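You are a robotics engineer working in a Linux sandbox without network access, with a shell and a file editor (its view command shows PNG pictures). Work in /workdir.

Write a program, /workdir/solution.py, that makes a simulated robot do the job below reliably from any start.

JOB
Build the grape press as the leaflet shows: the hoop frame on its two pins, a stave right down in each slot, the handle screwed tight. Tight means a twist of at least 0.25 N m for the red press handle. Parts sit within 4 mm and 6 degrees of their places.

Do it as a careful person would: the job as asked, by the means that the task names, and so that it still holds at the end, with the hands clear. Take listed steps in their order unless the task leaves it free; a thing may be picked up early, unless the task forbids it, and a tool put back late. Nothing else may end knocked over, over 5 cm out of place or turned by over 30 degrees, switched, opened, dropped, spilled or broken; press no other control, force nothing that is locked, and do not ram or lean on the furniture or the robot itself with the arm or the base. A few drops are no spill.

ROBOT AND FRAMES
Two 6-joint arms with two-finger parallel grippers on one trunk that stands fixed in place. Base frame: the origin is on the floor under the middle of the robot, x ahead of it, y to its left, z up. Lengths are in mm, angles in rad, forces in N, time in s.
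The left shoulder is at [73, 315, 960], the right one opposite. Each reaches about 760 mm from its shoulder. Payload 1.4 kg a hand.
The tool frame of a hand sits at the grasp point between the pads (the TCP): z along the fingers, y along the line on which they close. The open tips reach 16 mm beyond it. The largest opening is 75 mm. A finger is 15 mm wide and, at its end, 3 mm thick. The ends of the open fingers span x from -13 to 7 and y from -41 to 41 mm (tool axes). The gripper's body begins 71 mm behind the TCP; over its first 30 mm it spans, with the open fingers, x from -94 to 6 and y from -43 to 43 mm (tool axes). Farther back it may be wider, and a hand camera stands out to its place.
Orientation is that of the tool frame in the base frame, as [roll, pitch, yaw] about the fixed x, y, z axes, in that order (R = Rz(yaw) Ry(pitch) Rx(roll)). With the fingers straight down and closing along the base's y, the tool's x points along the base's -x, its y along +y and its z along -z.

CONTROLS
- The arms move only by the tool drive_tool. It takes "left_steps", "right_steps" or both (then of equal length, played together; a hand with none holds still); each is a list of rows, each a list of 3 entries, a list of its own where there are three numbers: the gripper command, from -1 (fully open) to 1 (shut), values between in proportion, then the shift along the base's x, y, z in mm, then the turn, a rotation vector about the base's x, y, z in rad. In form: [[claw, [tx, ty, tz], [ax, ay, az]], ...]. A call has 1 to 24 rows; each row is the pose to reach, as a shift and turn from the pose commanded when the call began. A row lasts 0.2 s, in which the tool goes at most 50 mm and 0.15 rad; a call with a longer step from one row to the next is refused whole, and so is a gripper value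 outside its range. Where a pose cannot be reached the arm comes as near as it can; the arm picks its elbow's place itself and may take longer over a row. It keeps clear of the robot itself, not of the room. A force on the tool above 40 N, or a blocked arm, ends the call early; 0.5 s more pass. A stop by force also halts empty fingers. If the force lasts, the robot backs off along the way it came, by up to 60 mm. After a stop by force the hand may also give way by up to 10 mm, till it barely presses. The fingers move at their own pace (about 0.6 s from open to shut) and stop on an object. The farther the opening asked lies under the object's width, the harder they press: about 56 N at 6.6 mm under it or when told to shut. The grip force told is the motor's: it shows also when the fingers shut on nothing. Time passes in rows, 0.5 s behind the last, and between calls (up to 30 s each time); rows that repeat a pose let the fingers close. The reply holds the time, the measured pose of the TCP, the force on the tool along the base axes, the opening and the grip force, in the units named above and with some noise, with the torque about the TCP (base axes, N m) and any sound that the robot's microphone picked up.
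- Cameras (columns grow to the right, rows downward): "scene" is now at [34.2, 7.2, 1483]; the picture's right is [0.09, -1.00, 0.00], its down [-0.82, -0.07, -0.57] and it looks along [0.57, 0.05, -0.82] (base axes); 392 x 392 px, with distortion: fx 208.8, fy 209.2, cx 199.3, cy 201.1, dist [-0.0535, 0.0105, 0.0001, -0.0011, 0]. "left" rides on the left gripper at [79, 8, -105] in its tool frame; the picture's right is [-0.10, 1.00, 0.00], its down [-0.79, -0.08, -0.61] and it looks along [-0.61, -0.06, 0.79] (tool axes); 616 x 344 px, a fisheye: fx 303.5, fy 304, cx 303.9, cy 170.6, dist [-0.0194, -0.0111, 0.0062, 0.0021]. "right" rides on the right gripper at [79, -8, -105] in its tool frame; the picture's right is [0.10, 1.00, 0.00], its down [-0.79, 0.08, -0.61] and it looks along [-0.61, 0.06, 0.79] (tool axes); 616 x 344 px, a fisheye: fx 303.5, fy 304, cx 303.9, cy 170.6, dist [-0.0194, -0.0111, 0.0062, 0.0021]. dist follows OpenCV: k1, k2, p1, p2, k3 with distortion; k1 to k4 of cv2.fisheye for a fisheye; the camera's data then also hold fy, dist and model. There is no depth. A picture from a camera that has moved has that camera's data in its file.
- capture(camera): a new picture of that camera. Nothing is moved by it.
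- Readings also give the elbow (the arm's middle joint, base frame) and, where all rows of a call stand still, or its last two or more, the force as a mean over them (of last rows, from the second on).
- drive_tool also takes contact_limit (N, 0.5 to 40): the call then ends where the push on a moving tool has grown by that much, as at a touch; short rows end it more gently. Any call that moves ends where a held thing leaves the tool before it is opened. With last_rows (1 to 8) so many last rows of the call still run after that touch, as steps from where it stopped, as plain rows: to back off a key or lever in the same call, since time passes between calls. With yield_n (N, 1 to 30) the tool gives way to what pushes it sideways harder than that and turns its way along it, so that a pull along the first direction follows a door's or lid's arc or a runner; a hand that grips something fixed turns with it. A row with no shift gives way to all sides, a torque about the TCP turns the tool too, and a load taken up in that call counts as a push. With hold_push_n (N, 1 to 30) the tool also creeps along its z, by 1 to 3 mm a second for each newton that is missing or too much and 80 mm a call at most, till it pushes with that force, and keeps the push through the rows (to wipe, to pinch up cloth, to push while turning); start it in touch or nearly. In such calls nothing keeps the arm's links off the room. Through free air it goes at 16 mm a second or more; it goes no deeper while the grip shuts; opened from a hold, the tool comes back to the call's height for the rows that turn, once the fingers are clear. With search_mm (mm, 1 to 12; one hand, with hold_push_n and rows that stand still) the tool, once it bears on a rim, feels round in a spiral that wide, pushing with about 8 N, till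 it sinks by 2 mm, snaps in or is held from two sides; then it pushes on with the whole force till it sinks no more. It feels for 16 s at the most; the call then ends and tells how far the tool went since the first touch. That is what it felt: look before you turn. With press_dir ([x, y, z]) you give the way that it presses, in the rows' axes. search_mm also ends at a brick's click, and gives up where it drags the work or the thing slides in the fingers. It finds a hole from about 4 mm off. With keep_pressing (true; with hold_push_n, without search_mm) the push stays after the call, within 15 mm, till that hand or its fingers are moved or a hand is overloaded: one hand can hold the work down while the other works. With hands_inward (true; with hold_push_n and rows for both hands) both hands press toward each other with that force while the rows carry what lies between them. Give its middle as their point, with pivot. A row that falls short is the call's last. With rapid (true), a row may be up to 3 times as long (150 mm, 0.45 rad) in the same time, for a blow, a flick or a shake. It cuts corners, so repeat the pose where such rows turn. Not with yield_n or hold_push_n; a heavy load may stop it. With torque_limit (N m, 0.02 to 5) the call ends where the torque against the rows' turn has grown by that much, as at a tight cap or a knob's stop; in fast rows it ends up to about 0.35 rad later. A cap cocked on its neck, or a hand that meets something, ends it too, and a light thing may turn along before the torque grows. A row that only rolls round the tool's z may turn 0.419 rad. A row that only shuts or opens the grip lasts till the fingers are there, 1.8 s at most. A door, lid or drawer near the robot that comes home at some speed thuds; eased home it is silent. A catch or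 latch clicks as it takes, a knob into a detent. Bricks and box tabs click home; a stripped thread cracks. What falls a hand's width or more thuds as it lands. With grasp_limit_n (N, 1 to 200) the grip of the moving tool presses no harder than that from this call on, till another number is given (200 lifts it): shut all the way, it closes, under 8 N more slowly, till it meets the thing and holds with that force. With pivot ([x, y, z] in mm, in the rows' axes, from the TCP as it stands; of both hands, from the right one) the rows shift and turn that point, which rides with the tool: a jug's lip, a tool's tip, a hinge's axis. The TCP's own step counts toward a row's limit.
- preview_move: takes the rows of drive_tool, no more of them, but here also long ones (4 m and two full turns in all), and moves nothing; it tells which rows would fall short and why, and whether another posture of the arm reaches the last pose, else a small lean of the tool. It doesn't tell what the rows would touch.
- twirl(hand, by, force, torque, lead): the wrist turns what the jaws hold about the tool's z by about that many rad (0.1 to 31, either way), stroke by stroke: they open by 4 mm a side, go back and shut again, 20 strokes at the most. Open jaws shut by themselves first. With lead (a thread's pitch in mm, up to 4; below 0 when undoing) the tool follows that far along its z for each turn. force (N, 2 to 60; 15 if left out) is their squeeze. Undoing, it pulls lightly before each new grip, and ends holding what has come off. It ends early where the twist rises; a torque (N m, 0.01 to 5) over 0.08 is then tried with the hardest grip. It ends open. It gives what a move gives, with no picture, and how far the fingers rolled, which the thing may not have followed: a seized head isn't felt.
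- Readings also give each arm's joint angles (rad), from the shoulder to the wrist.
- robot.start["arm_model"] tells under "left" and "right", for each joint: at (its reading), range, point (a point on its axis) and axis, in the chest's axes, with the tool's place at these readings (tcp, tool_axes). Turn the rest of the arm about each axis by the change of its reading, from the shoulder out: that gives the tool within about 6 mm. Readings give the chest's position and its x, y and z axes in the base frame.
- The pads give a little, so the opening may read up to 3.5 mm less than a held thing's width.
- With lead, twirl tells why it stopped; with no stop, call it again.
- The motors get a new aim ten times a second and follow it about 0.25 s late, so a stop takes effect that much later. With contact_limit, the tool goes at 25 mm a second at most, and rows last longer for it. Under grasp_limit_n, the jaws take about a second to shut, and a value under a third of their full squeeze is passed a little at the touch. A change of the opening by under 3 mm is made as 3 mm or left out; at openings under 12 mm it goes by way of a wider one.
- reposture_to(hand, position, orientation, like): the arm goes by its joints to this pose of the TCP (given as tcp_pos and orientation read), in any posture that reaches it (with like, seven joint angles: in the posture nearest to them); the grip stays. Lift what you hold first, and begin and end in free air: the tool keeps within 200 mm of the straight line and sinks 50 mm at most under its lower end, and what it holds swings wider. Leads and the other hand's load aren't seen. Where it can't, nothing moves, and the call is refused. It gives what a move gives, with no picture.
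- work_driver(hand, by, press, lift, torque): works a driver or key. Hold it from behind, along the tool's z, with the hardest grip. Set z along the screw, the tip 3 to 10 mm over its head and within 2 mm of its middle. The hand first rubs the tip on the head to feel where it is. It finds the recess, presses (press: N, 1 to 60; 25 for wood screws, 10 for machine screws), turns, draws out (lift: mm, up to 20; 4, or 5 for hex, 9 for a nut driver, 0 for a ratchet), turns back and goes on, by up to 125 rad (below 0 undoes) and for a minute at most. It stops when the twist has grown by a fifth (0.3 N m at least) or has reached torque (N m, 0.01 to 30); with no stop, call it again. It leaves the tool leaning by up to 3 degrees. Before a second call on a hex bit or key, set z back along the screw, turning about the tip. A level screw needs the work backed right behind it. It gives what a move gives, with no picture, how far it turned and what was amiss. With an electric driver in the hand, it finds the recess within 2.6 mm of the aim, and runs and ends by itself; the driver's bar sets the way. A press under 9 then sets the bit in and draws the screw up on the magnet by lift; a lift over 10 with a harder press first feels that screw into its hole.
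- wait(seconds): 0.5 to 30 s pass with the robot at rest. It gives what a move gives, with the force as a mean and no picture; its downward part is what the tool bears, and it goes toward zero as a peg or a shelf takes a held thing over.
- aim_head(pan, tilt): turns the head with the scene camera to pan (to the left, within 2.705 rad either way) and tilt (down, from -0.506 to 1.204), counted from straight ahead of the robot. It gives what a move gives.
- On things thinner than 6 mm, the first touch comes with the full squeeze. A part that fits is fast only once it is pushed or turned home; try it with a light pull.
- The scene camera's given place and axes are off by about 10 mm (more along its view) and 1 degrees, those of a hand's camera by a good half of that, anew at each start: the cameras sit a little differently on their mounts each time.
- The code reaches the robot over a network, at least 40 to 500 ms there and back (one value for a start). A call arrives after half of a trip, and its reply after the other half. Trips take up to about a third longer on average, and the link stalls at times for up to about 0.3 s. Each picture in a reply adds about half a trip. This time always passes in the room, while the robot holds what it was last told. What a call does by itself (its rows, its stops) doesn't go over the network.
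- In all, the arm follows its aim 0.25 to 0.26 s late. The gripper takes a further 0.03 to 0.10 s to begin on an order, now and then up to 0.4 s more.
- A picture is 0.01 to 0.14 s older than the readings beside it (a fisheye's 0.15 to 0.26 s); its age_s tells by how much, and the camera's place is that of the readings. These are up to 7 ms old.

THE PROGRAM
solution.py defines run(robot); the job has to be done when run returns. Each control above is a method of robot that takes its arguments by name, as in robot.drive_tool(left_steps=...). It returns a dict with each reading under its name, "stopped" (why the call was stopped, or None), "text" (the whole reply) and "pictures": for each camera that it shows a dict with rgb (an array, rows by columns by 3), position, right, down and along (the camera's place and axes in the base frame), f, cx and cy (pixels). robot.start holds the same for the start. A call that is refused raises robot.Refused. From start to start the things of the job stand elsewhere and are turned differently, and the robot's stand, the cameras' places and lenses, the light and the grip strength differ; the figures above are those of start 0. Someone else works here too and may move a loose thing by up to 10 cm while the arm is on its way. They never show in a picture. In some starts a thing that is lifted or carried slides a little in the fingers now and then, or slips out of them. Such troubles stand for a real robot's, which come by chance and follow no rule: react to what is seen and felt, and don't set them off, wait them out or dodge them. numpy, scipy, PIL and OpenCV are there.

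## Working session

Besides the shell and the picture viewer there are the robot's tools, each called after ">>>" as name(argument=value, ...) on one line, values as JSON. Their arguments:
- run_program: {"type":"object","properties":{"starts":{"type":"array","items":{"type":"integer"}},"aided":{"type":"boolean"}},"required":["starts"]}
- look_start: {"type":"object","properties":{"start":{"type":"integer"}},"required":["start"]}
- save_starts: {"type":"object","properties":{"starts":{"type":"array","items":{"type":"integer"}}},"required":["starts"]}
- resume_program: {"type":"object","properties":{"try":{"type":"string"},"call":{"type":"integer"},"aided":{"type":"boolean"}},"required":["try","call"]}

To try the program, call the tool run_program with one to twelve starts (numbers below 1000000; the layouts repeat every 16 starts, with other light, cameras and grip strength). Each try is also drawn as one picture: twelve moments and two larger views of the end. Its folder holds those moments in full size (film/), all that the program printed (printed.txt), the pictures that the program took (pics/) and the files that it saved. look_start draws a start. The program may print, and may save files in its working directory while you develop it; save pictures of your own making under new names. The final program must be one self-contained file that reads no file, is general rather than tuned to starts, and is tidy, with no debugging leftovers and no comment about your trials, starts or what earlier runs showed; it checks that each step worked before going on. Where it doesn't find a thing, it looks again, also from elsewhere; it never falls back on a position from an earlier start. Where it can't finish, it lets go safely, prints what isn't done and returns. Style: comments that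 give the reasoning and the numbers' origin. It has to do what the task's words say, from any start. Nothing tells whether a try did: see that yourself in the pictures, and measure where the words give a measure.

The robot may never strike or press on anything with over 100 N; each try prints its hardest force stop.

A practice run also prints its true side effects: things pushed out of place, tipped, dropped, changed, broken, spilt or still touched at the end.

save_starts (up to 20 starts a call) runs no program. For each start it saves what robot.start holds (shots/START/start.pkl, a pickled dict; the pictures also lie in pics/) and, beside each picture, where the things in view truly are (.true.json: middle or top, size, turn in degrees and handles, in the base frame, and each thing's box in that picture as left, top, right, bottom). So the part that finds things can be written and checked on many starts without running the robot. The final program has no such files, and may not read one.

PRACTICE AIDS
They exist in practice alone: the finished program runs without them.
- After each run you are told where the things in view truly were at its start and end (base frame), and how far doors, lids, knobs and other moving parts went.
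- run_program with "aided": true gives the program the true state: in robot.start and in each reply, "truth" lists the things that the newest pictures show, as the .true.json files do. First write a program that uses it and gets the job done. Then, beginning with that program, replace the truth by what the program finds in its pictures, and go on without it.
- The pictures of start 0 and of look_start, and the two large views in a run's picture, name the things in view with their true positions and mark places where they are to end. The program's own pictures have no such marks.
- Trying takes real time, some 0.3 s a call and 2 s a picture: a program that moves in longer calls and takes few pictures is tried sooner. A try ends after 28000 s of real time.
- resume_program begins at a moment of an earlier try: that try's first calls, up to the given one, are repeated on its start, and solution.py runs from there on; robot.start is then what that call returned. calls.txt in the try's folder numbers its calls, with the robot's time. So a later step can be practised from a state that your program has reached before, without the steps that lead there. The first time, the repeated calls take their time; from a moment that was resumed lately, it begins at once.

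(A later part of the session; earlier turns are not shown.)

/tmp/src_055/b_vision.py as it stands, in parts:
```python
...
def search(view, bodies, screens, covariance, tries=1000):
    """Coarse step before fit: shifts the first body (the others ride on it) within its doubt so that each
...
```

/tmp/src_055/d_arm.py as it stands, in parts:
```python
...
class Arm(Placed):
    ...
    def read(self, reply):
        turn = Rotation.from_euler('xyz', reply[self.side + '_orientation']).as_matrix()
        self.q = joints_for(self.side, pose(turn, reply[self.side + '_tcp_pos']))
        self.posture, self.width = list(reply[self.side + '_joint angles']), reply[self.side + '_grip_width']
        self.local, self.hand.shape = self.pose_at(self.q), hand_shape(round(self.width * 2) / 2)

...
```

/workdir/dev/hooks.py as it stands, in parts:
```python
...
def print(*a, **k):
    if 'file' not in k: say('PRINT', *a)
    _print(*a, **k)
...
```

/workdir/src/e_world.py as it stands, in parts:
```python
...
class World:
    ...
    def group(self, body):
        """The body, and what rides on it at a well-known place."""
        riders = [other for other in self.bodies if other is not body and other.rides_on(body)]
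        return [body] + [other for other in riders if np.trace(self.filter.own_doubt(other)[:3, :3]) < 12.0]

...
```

View /workdir/dev/m.png

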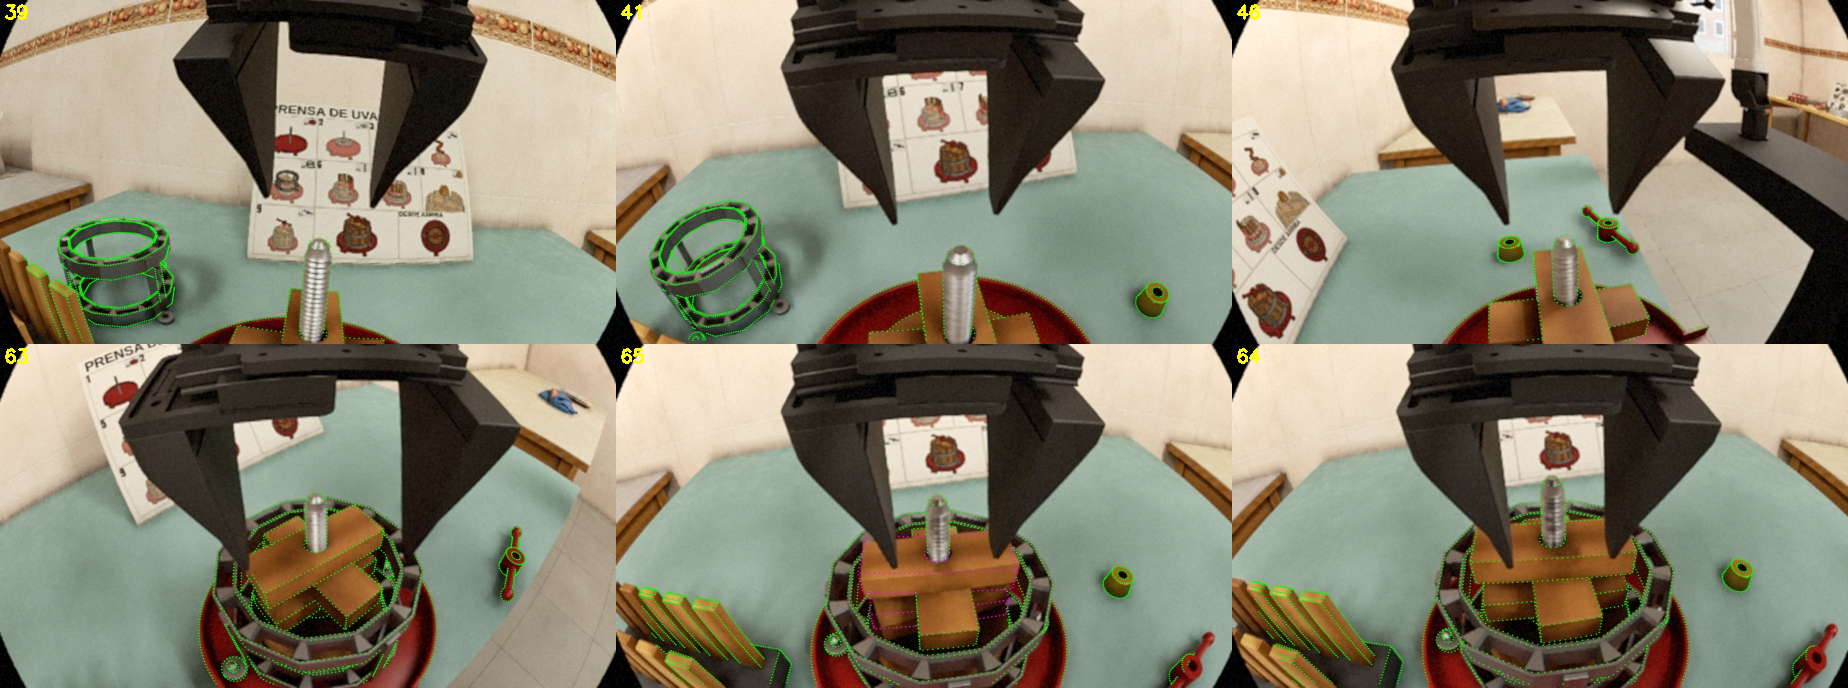

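```bash
cd /workdir && sed -n '135,151p' runs/056_start176/log.txt | cut -c1-160; python - <<'E'
import cv2,numpy as np
ims=[cv2.imread('/workdir/runs/056_start176/ov/%03d.jpg'%n)[400:,350:950] for n in (34,38,39,40)]
cv2.imwrite('/workdir/dev/m.png',np.vstack([np.hstack(ims[:2]),np.hstack(ims[2:])]))
E
for s in 177 178 185 186 189 191 182 179; do echo $s $(awk '/===== 21/,/===== 22/' runs/056_start$s/log.txt | grep MISFIT | sed -E 's/.*turn ([-0-9.]+).*/\1/' | sed -n '3p;5p;7p'); done
```

```text
 350.1 c156 grip block right hold [ 0.  0.  0.  5. 34. 48.  0.] tilt 42 turns 0 0 0.0s
 357.6 c157   settle right 1 at [ 511.9 -387.4  816.7] miss [ 0.6  0.2 -0.1] [-5.  -3.4  6.4] lag [ 1.1 -0.8  1.9 -3.4  0.1  6.7]
 357.6 c158 look 35 right bloc:0.98/101(3.2,0.9) handl:0.90/48(0.8,0.1) base:0.76/427(0.6,0.1) coll:0.85/87(0.1,0.0)
 360.9 c159   settle right 1 at [ 510.4 -385.6  783.8] miss [ 0.6 -0.4 -0.2] [ 1.8  3.  -2.2] lag [-0.5  2.4 -5.8  6.  -0.2 -1.8]
 360.9 c160 look 36 right bloc:0.91/128(1.2,0.1) handl:0.88/57(0.3,0.1) base:0.85/450(0.2,0.0) coll:0.92/77(0.2,0.0)
 363.5 c161   settle right 1 at [ 509.  -385.1  781.5] miss [ 1.9 -1.1  2. ] [-2.5 -4.2 -1.5] lag [-0.6 -1.8 -6.   3.1 -1.5  0.1]
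 365.2 c162   slide [ -0.  -0. -22.] short [ 0.2 -1.2 -0.3] F [-0.2, 0.0, 0.0] lag [-1.9  1.2  1.3 -5.9 -1.7 -1.4]
 367.1 c163   grip 0.0 -> 33.2 at [ 510.9 -384.   762.1]
 369.0 c164   slide [ 0.  0. 55.] short [-0.2 -1.3 -0.9] F [0.1, 0.8, -1.7] lag [-0.7  2.5 -2.5  2.9 -6.5  0. ]
 369.0 c165 look 37 right handl:0.92/65(0.6,0.0) base:0.73/538(0.3,0.0) coll:0.85/87(0.4,0.1) bloc:0.98/86(0.3,0.4)
 377.9 c167   settle right 2 at [499.4  56.7 952.7] miss [ 0.7  0.3 -0.6] [-0.9  1.7  0.3] lag [-0.9  5.3 -8.6  4.1  0.9  0.6]
 377.9 c168 look 38 right base:0.91/156(0.4,0.1) rack:0.75/169(0.5,0.1) fram:0.61/863(0.2,0.1) bloc:0.95/86(0.1,0.0)
 387.7 c173   settle right 5 at [500.3  56.5 951.7] miss [-0.4  0.6  0.5] [-0.7  0.8 -1.9] lag [ 1.7  3.3 -8.5  7.8 -2.5 -3.7]
 389.7 c174   slide [ -0.  -0. -26.] short [ 0.1 -0.9  1.5] F [-2.3, -0.3, -0.8] lag [ 0.5 -4.   2.7  0.4 -7.4 -5.8]
 393.0 c176   slide [ -0.  -0. -56.] short [ 1.4 -0.3 -0.3] F [1.6, 1.1, -0.3] lag [-0.6  0.7  2.7 -7.5 -7.2 -6.2]
 395.6 c178   grip 48.0 -> 48.3 at [499.4  57.1 873.4]
 398.1 c180 look 39 right base:0.91/124(1.2,0.1) rack:0.79/155(1.5,0.1) fram:0.58/868(0.3,0.1) bloc:0.94/53(1.1,3.0)
177 0.8 -0.1 0.6
178 0.8 1.0 1.3
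185 -0.3 -1.5 -1.4
186 1.8 -0.0 -0.2
189 1.4 1.4 1.1
191 -1.6 1.5 1.7
182 1.9 -0.7 -0.7
179 0.2 -0.6 -0.4
```

View /workdir/dev/m.png

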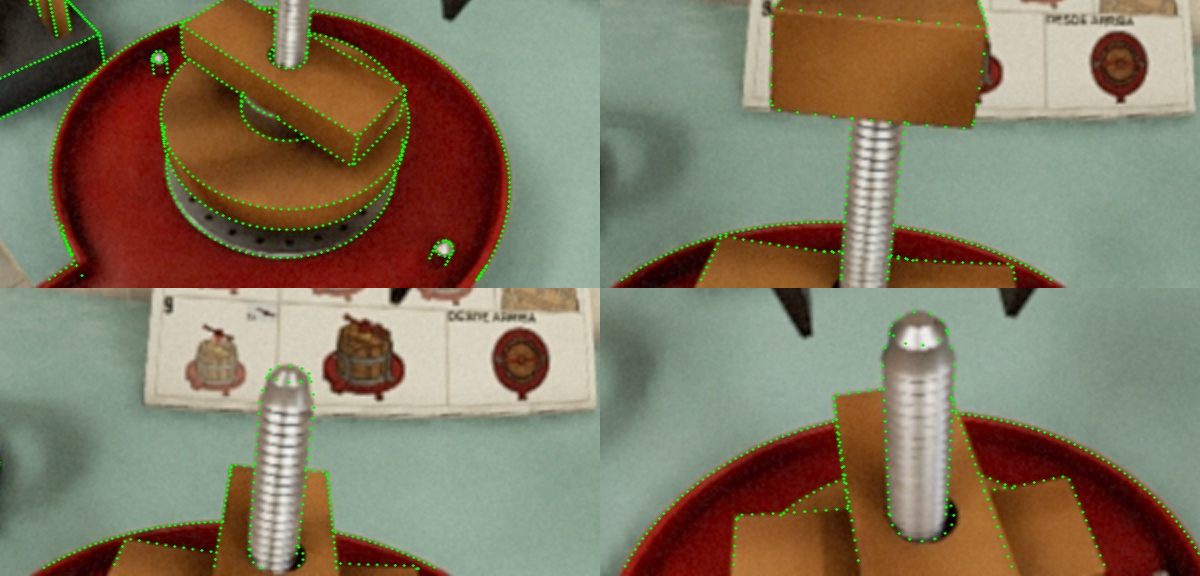

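```bash
cd /workdir; awk '/===== 22/,0' runs/056_start180/log.txt | head -24 | cut -c1-200; grep -B12 -A6 "REPLY" runs/056_start188/log.txt | cut -c1-200 | head -24
```

```text
1083.8 c478 ===== 22 collar
1083.8 c478 grip collar right hold [ 0.   0.   0.   8.  36.8 56.   0. ] tilt 31 turns 0 132 0.2s
1099.6 c482   settle right 2 at [ 427.2 -205.9  819.1] miss [-0.2 -0.2  0.9] [-4.  -2.8 -2.8] lag [ 2.3 -3.7  1.7  0.6 -6.6 -2.1]
1099.6 c483 look 122 right base:0.55/689(1.0,0.1) coll:0.94/87(1.2,3.5)
1103.4 c484   settle right 1 at [ 427.6 -205.2  787.7] miss [-0.3  0.4  0.3] [ 0.1 -0.3  2. ] lag [ 0.7 -1.4  0.8  0.1  0.6  0.9]
1103.4 c485 look 123 right base:0.56>>0.63/452(3.9,0.1) coll:0.87/86(1.7,0.3)
1106.4 c486   settle right 1 at [ 429.  -204.2  788.1] miss [-1.4 -0.3 -0.1] [2.  1.6 2.5] lag [-1.6 -3.1  5.5 -1.6  4.3  2.4]
1108.0 c487   slide [ -0.  -0. -23.] short [-0.6 -0.4 -1.7] F [-1.1, 0.2, 0.7] lag [-2.1  3.2  5.3 -9.7  4.3  2.9]
1109.4 c488   grip 0.0 -> 36.5 at [ 427.8 -204.6  765.7]
1111.4 c489   slide [ 0.  0. 55.] short [0.2 0.8 1.5] F [-1.6, 0.4, -2.4] lag [-0.4 -3.8 -1.6  3.6  3.7 -5.7]
1111.4 c490 look 124 right base:0.57/602(1.8,0.1) coll:0.88/80(0.3,0.3)
1114.4 c491 REPLY drive_tool stopped in row 6 (right hand): the held thing left the tool; [([431.2, -196.1, 940.9], [-1.1, 0.3, -1.3])] {'heard': 'thud'} ['heard: thud']
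1114.4 c491 PRINT collar: stopped in row 6 (right hand): the held thing left the tool; the commanded pose is now the measured one
1121.8 c495 look 125 scene rack:0.95/381(0.5,0.1) base:0.66/2442(1.8,0.2) handl:0.81/150(0.1,0.0)
1121.8 c495   locate collar True [0. 0.] -> [ 412.4 -259.1] yaw 0
1129.2 c496   settle right 1 at [ 319.8 -269.3  934.1] miss [ 0.3 -0.5 -1.4] [-3.1  0.6 -4.3] lag [-0.6  2.7  2.9 -4.6 -3.6 -3.1]
1129.2 c497   locate collar False [ 412.3 -259.1] -> [ 412.3 -259.1] yaw 0
1129.2 c497 look 126 right hand:0.96/98(0.0,0.0) handl:0.92/143(1.1,0.1) base:0.67/1774(0.3,0.1) !coll:0.35/91(0.0,0.0)
1134.2 c498   settle right 1 at [ 331.7 -305.9  933.1] miss [-0.2  0.9 -0.4] [ 3.2 -1.   2.7] lag [ 1.7 -1.6  2.9 -2.2  4.1  0.6]
1134.2 c499   locate collar False [ 412.3 -259.1] -> [ 412.3 -259.1] yaw 0
1134.2 c499 look 127 right hand:0.96/98(0.0,0.0) handl:0.93/133(0.5,0.1) base:0.71/689(1.0,0.1) !coll:0.28/90(0.0,0.0)
1152.4 c502   settle left 2 at [ 332.8 -131.3  887.8] miss [-0.2 -1.2  2. ] [-5.4  4.8  6.7] lag [-0.   0.  -7.6  5.6 -2.4  9.4]
1152.4 c503   locate collar False [ 412.4 -259.1] -> [ 412.4 -259.1] yaw 0
1152.4 c503 look 128 left hand:0.96/98(0.0,0.0) handl:0.91/144(1.0,0.1) !coll:0.33/88(0.0,0.0)
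 766.6 c341 MISFIT stave high 0.2 tilt 0.2 turn 0.0 xy [-0.  0.]
 766.6 c341 ===== 12 stave 4
 766.6 c341 grip stave left hold [ 1.6  0.   0.  98.  26.  35.   0. ] tilt 42 turns 180 180 0.1s
 779.7 c344   settle left 1 at [401.  292.4 915.1] miss [-0.3  0.8 -0.3] [-2.8 -5.1 -2.8] lag [  0.4   1.    6.  -11.5  -3.2  -1.1]
 779.7 c345 look 84 left rack:0.90/579(0.4,0.1) base:0.62/548(0.2,0.0) stav:0.94/64(0.4,0.2)
 783.2 c346   settle left 1 at [401.6 292.5 885.5] miss [-0.5  1.   0.2] [ 0.7 -1.  -0.4] lag [ 3.6 -2.8  2.1 -0.2 -2.1 -3.3]
 783.2 c347 look 85 left rack:0.84/633(0.5,0.0) base:0.60/407(0.3,0.0) stav:0.91/82(0.6,0.2)
 786.3 c348   settle left 1 at [401.2 293.5 884.9] miss [ 0.4 -0.3  0.7] [-0.7  0.1 -0. ] lag [-0.6 -0.1 -2.8  2.9 -0.1  0.9]
 788.0 c349   slide [ -0.  -0. -26.] short [-0.5 -0.8 -0.9] F [1.3, 0.1, 0.2] lag [ -2.4  -0.9   7.8 -10.8   0.8   2.4]
 789.4 c350   grip 0.0 -> 25.2 at [402.7 294.3 860.4]
 791.4 c351   slide [ 0.  0. 55.] short [-1.7 -0.6  0.1] F [0.4, 0.1, -0.4] lag [-2.4 -5.9  3.5  4.2  1.2 -0.1]
 791.4 c352 look 86 left rack:0.89/549(0.6,0.1) base:0.62/516(0.3,0.0) stav:0.87/79(0.9,0.1)
 796.1 c353 REPLY drive_tool stopped in row 13 (left hand): the held thing left the tool; [([491.9, 101.0, 1002.7], [-1.5, 0.1, -0.8])] {'heard': 'thud'} ['heard: thud']
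 796.1 c353 PRINT stave 4: stopped in row 13 (left hand): the held thing left the tool; the commanded pose is now the measured one
 804.0 c357 look 87 scene rack:0.76/1371(0.7,0.1) base:0.65/1860(0.3,0.0) handl:0.83/149(0.1,0.2) coll:0.89/90(0.1,0.0)
 811.9 c359   settle left 2 at [ 284.2  251.8 1002. ] miss [ 0.7 -0.3 -0.1] [ 3.1 -0.  -0.4] lag [-2.6  3.3 -2.4 -0.4  3.4  1.7]
 811.9 c360 look 88 left hand:0.95/98(0.0,0.0) rack:0.86/1206(1.2,0.1) base:0.59/1475(0.6,0.1)
 816.9 c361   settle left 1 at [271.7 305.7 980.2] miss [-0.1 -0.6 -0.3] [-3.2 -1.5 -1.5] lag [-0.6 -1.8  3.3 -2.  -2.7  0.4]
 816.9 c362 look 89 left hand:0.91/98(0.0,0.0) rack:0.83/1143(0.6,0.0) base:0.61/800(0.5,0.1)
```

```bash
cd /workdir && python - <<'E'
import cv2,numpy as np
r=lambda s,n:cv2.imread('/workdir/runs/056_start%d/ov/%03d.jpg'%(s,n))
a=r(180,126)[250:650,300:900]; b=cv2.resize(r(188,87)[200:467,150:550],(600,400),interpolation=cv2.INTER_CUBIC); c=cv2.resize(r(188,88)[:,100:1132],(600,400),interpolation=cv2.INTER_AREA)
cv2.imwrite('/workdir/dev/m.png',np.hstack([a,b,c]))
E
python - <<'E'
import glob,re
n=0
for d in sorted(glob.glob('/workdir/runs/03[57]_*')+glob.glob('/workdir/runs/04[15]_*')+glob.glob('/workdir/runs/05[36]_*')):
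    try: L=open(d+'/log.txt').read().split('\n')
    except: continue
    n+=1
    for i,l in enumerate(L):
        if 'REPLY' in l and 'left the' in l:
            g=[x for x in L[:i] if 'grip 0.0 ->' in x][-1]; t=float(l.split()[0])-float(g.split()[0]); z0=[float(v) for v in g.split('[')[1].strip(']').split()]
            p=[float(v) for v in re.search(r'\[\(\[(.*?)\]',l).group(1).split(',')]
            print(d[-3:], L[i+1].split('PRINT')[1].split(':')[0], 'dt %.1f'%t, 'row',re.search(r'row (\d+)',l).group(1), 'up %.0f side %.0f'%(p[2]-z0[2], ((p[0]-z0[0])**2+(p[1]-z0[1])**2)**.5), 'thud' if 'thud' in l else '')
print(n)
E
```

```text
t48  base dt 1.8 row 5 up 52 side 7 
t53  frame dt 1.9 row 5 up 66 side 23 
t54  frame dt 1.6 row 5 up 57 side 19 
t96  base dt 1.5 row 5 up 44 side 10 Traceback (most recent call last):
  File "<stdin>", line 11, in <module>
IndexError: list index out of range
```

View /workdir/dev/m.png

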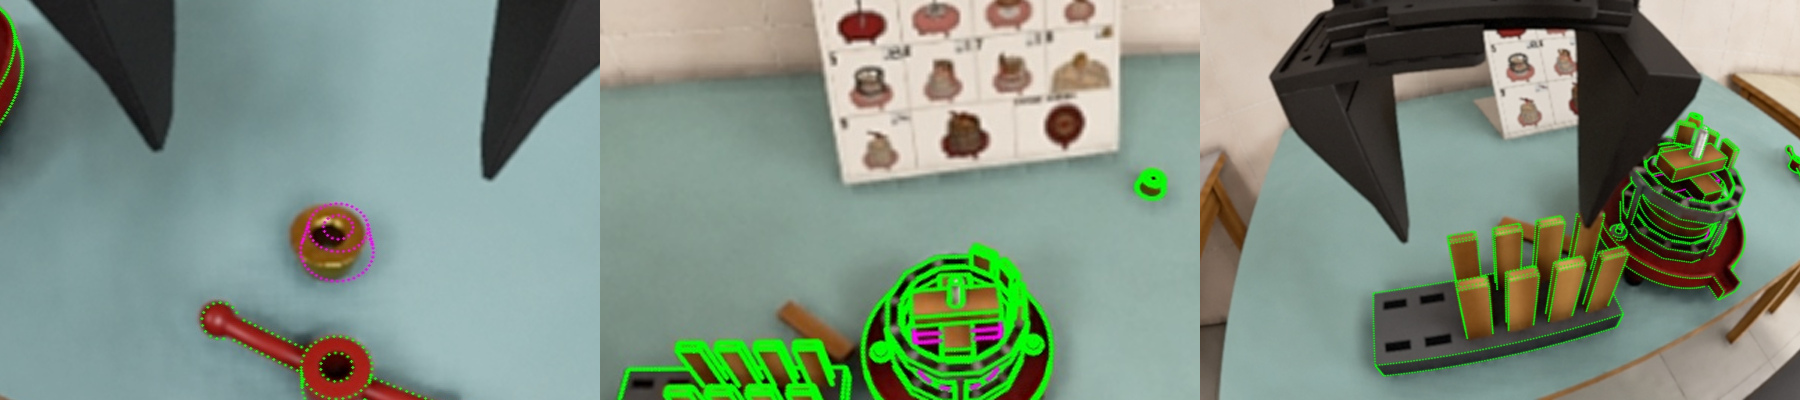

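```bash
cd /workdir; sed -n 149,245p src/b_vision.py; sed -n '/def missing/,/^class Room/p' src/e_world.py; grep -n -A9 "^def stave_shape\|^def collar_shape\|^def block_shape" src/c_parts.py; sed -n '/^SHAPES/,/^def hand_shape/p' src/c_parts.py; grep -n -A3 "^def spun" src/a_geom.py
```

```text
class Shape:
    """A part as the camera sees it: sharp edges, outlines of round stretches, and convex solids that hide."""
    SPACING = 3.0  # mm between the points that stand for an edge
    PLANES = 12    # faces of each solid; fewer are padded

    def __init__(self, stuff, levels=None, turns=(0.0,), crowded=False):
        """For find: two heights at which the footprint shows, the yaws to try, and whether it stands among others."""
        self.stuff, self.levels, self.turns, self.crowded = stuff, levels, turns, crowded
        self.points, self.tangents = np.zeros((0, 3)), np.zeros((0, 3))
        self.rounds, self.balls = [], []
        self.solids, self.corners = np.zeros((0, self.PLANES + 2, 4)), []

    def line(self, a, b):
        a, b = np.asarray(a, float), np.asarray(b, float)
        n = max(1, int(np.linalg.norm(b - a) / self.SPACING + 0.37))
        self.points = np.r_[self.points, a + (b - a) * ((np.arange(n) + 0.5) / n)[:, None]]
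        self.tangents = np.r_[self.tangents, np.tile(unit(b - a), (n, 1))]

    def loop(self, corners):
        for a, b in zip(corners, np.roll(corners, -1, 0)):
            self.line(a, b)

    def circle(self, r, z, at=(0.0, 0.0), start=0.0, end=2 * np.pi):
        n = max(10, int((end - start) * r / self.SPACING + 0.37))
        a = start + (np.arange(n) + 0.5) * (end - start) / n
        self.points = np.r_[self.points, np.c_[at[0] + r * np.cos(a), at[1] + r * np.sin(a), np.full(n, z)]]
        self.tangents = np.r_[self.tangents, np.c_[-np.sin(a), np.cos(a), np.zeros(n)]]

    def solid(self, corners):
        self.corners.append(np.asarray(corners, float))
        self.box = np.array([extreme(np.concatenate(self.corners), 0) for extreme in (np.min, np.max)])
        planes = ConvexHull(self.corners[-1]).equations
        planes = planes[np.unique(np.round(planes * [50, 50, 50, 1] + 0.123), axis=0, return_index=True)[1]]
        self.solids = np.r_[self.solids, np.resize(planes, (1, self.PLANES + 2, 4))]

    def prism(self, outline, z0, z1, edges=True):
        low, high = (np.c_[outline, np.full(len(outline), z)] for z in (z0, z1))
        self.solid(np.r_[low, high])
        if edges:
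            self.loop(low)
            self.loop(high)
            for a, b in zip(low, high):
                self.line(a, b)

    def cone(self, r0, z0, r1, z1, at=(0.0, 0.0), rims=(True, True), hides=True):
        """An upright cylinder or cone."""
        self.rounds.append((np.array([at[0], at[1], z0]), np.array([at[0], at[1], z1]), r0, r1))
        for wanted, r, z in zip(rims, (r0, r1), (z0, z1)):
            if wanted:
                self.circle(r, z, at)
        if hides:
            a = np.arange(self.PLANES) * 2 * np.pi / self.PLANES
            self.solid(np.concatenate([np.c_[at[0] + r * np.cos(a), at[1] + r * np.sin(a), np.full(len(a), z)]
                                       for r, z in ((r0, z0), (r1, z1))]))

    def edges_from(self, eye):
        """Edge points and their directions for a camera at eye (in the shape's own frame)."""
        points, tangents = [self.points], [self.tangents]
        for a, b, r0, r1 in self.rounds:
            length = np.linalg.norm(b - a)
            axis = (b - a) / length
            height = (eye - a) @ axis
            off = eye - a - height * axis
            away = np.linalg.norm(off) + 1e-9
            cos = (r0 + (r1 - r0) * height / length) / away
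            if abs(cos) < 0.97:
                n = max(1, int(length / self.SPACING + 0.37))
                for side in (-1, 1):
                    out = (cos * off + side * np.sqrt(1 - cos * cos) * np.cross(axis, off)) / away
                    p, q = a + r0 * out, b + r1 * out
                    points.append(p + (q - p) * ((np.arange(n) + 0.5) / n)[:, None])
                    tangents.append(np.tile(unit(q - p), (n, 1)))
        for middle, r in self.balls:
            sight = unit(eye - middle)
            u = unit(np.cross(sight, [1.0, 0.0, 1e-3]))
            v = np.cross(sight, u)
            a = np.linspace(-2.2, 2.2, 13)[:, None] + (np.pi / 2 if v @ (middle * [1, 1, 0]) > 0 else -np.pi / 2)
            points.append(middle + r * (np.cos(a) * u + np.sin(a) * v))
            tangents.append(np.cos(a) * v - np.sin(a) * u)
        return np.concatenate(points), np.concatenate(tangents)

    def hides(self, eye, points, grow):
        """Which points lie behind the solids (grown by grow mm), all in the shape's own frame."""
        hidden = np.zeros(len(points), bool)
        rays = (points - eye).astype(np.float32)
        for planes in self.solids.astype(np.float32):
            room = (grow - planes[:, :3] @ eye - planes[:, 3]).astype(np.float32)
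            rate = rays @ planes[:, :3].T
            t = room / np.where(np.abs(rate) < 1e-6, 1e-6, rate)
            enter = np.where(rate < -1e-6, t, 0.0).max(1)
            leave = np.where(rate > -1e-6, t, 1.0).min(1)
            hidden |= enter < np.minimum(leave, 1.0)
        return hidden

    def distance(self, points):
        """How far points lie outside the solids; beside an edge it tells a little less than the truth."""
        return np.min(np.max(self.solids[:, :, :3] @ points.T + self.solids[:, :, 3:], 1), 0)
    def missing(self):
        return list((Counter(LOOSE) - Counter(body.kind for body in self.bodies)).elements())

    def discover(self, view):
        """Seeks all that hasn't been found yet."""
        for kind in self.missing():
            middle = self.one('base').at if self.all('base') else 550.0 * toward(self.ahead)
            body = Body(kind, SHAPES[kind], np.eye(4))
            staves = [Body('stave', SHAPES['stave'], pocket, body) for pocket in POCKETS if kind == 'rack']
            self.bodies += staves
            if self.locate(view, body, middle, 640.0):
                for stave in staves:
                    self.put(stave, stave.T, body, doubt(0.8, 0.3, 1.0, 2.0))
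            else:
                self.forget(body)


# ----------------------------------------------------------------------------------------------
# Keeping clear
# ----------------------------------------------------------------------------------------------

def eased(rows):
    """Shares of a way that takes so many rows at full pace. It ends slowly, for the arm trails and would cut corners."""
    return 0.5 - 0.5 * np.cos(np.linspace(0.0, np.pi, int(1.3 * rows) + 3 if rows > 1e-4 else 0)[1:])


def off_trunk(P):
    """How far points lie from the robot's own plinth and the arms' posts. The sizes are from preview_move, with 10 mm added."""
    x, y, z = P[:, 0], np.abs(P[:, 1]), P[:, 2]
    return np.minimum(np.max([x - 184.0, y - 448.0, z - 859.0], 0), np.maximum(np.hypot(x - 60.0, y - 300.0) - 62.0, z - 993.0))


class Room:
95:def block_shape():
96-    shape = Shape('wood', (2.0, 16.0), yaws(10, 180))
97-    shape.prism(rectangle(48.0, 17.0), 0.0, 18.0)
98-    shape.circle(7.7, 18.0)
99-    return shape
100-
101-
102:def collar_shape():
103-    shape = Shape('brass', (15.0, 3.0))
104-    shape.cone(20.0, 0.0, 15.6, 22.0)
105-    shape.circle(7.7, 22.0)
106-    return shape
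107-
108-
109-def with_rods(shape):
110-    rod, ball = 5.5, 9.0
111-    for side in (-1, 1):
--
127:def stave_shape():
128-    shape, bevel = Shape('wood'), 2.0
129-    rings = [np.c_[rectangle(STAVE_WIDTH / 2 - inset, STAVE_THICKNESS / 2 - inset), np.full(4, z)]
130-             for inset, z in ((bevel, 0.0), (0.0, bevel), (0.0, STAVE_LENGTH - bevel), (bevel, STAVE_LENGTH))]
131-    shape.solid(np.concatenate(rings))
132-    for ring in rings:
133-        shape.loop(ring)
134-    for a, b in zip(rings[1], rings[2]):
135-        shape.line(a, b)
136-    return shape
SHAPES = {'base': base_shape(), 'frame': frame_shape(), 'block': block_shape(), 'collar': collar_shape(),
          'strainer': disc_shape('steel', 3.4, 15.8, 22.0, 7.3), 'board': disc_shape('wood', 15.4, 20.0, 30.0, 7.7),
          'handle': handle_shape(), 'stave': stave_shape(), 'rack': rack_shape(), 'full rack': full_rack_shape(),
          # Most edges of the base, the frame and the handle fit at any yaw. These features tell the right one.
          'base features': with_spout(Shape('red', turns=yaws(4, 360))), 'frame features': with_lugs(Shape('iron', turns=yaws(5, 180))),
          'handle features': with_rods(Shape('red', turns=yaws(6, 180))), 'block features': block_shape()}

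# A finger in the tool frame: at each z, its thickness and the x of its back edge. Its front is at x = 7.
FINGER = np.array([[16.0, 2.3, -6.8], [-10.8, 7.1, -25.1], [-50.0, 22.3, -51.8], [-62.0, 22.3, -60.0]])
CAMERA = np.array([79.0, 0.0, -105.0])
PINCH = np.array([-1.5, 0.0, 8.0])  # the spot of the pads that takes things: near the tips, for the parts are low
TIPS = np.array([7.0, 0.0, 16.0])  # the corner that is lowest when the fingers lean


@functools.cache
def hand_shape(width):
77:def spun(T, yaw):
78-    return T @ upright(0.0, 0.0, 0.0, yaw)
79-
80-
```

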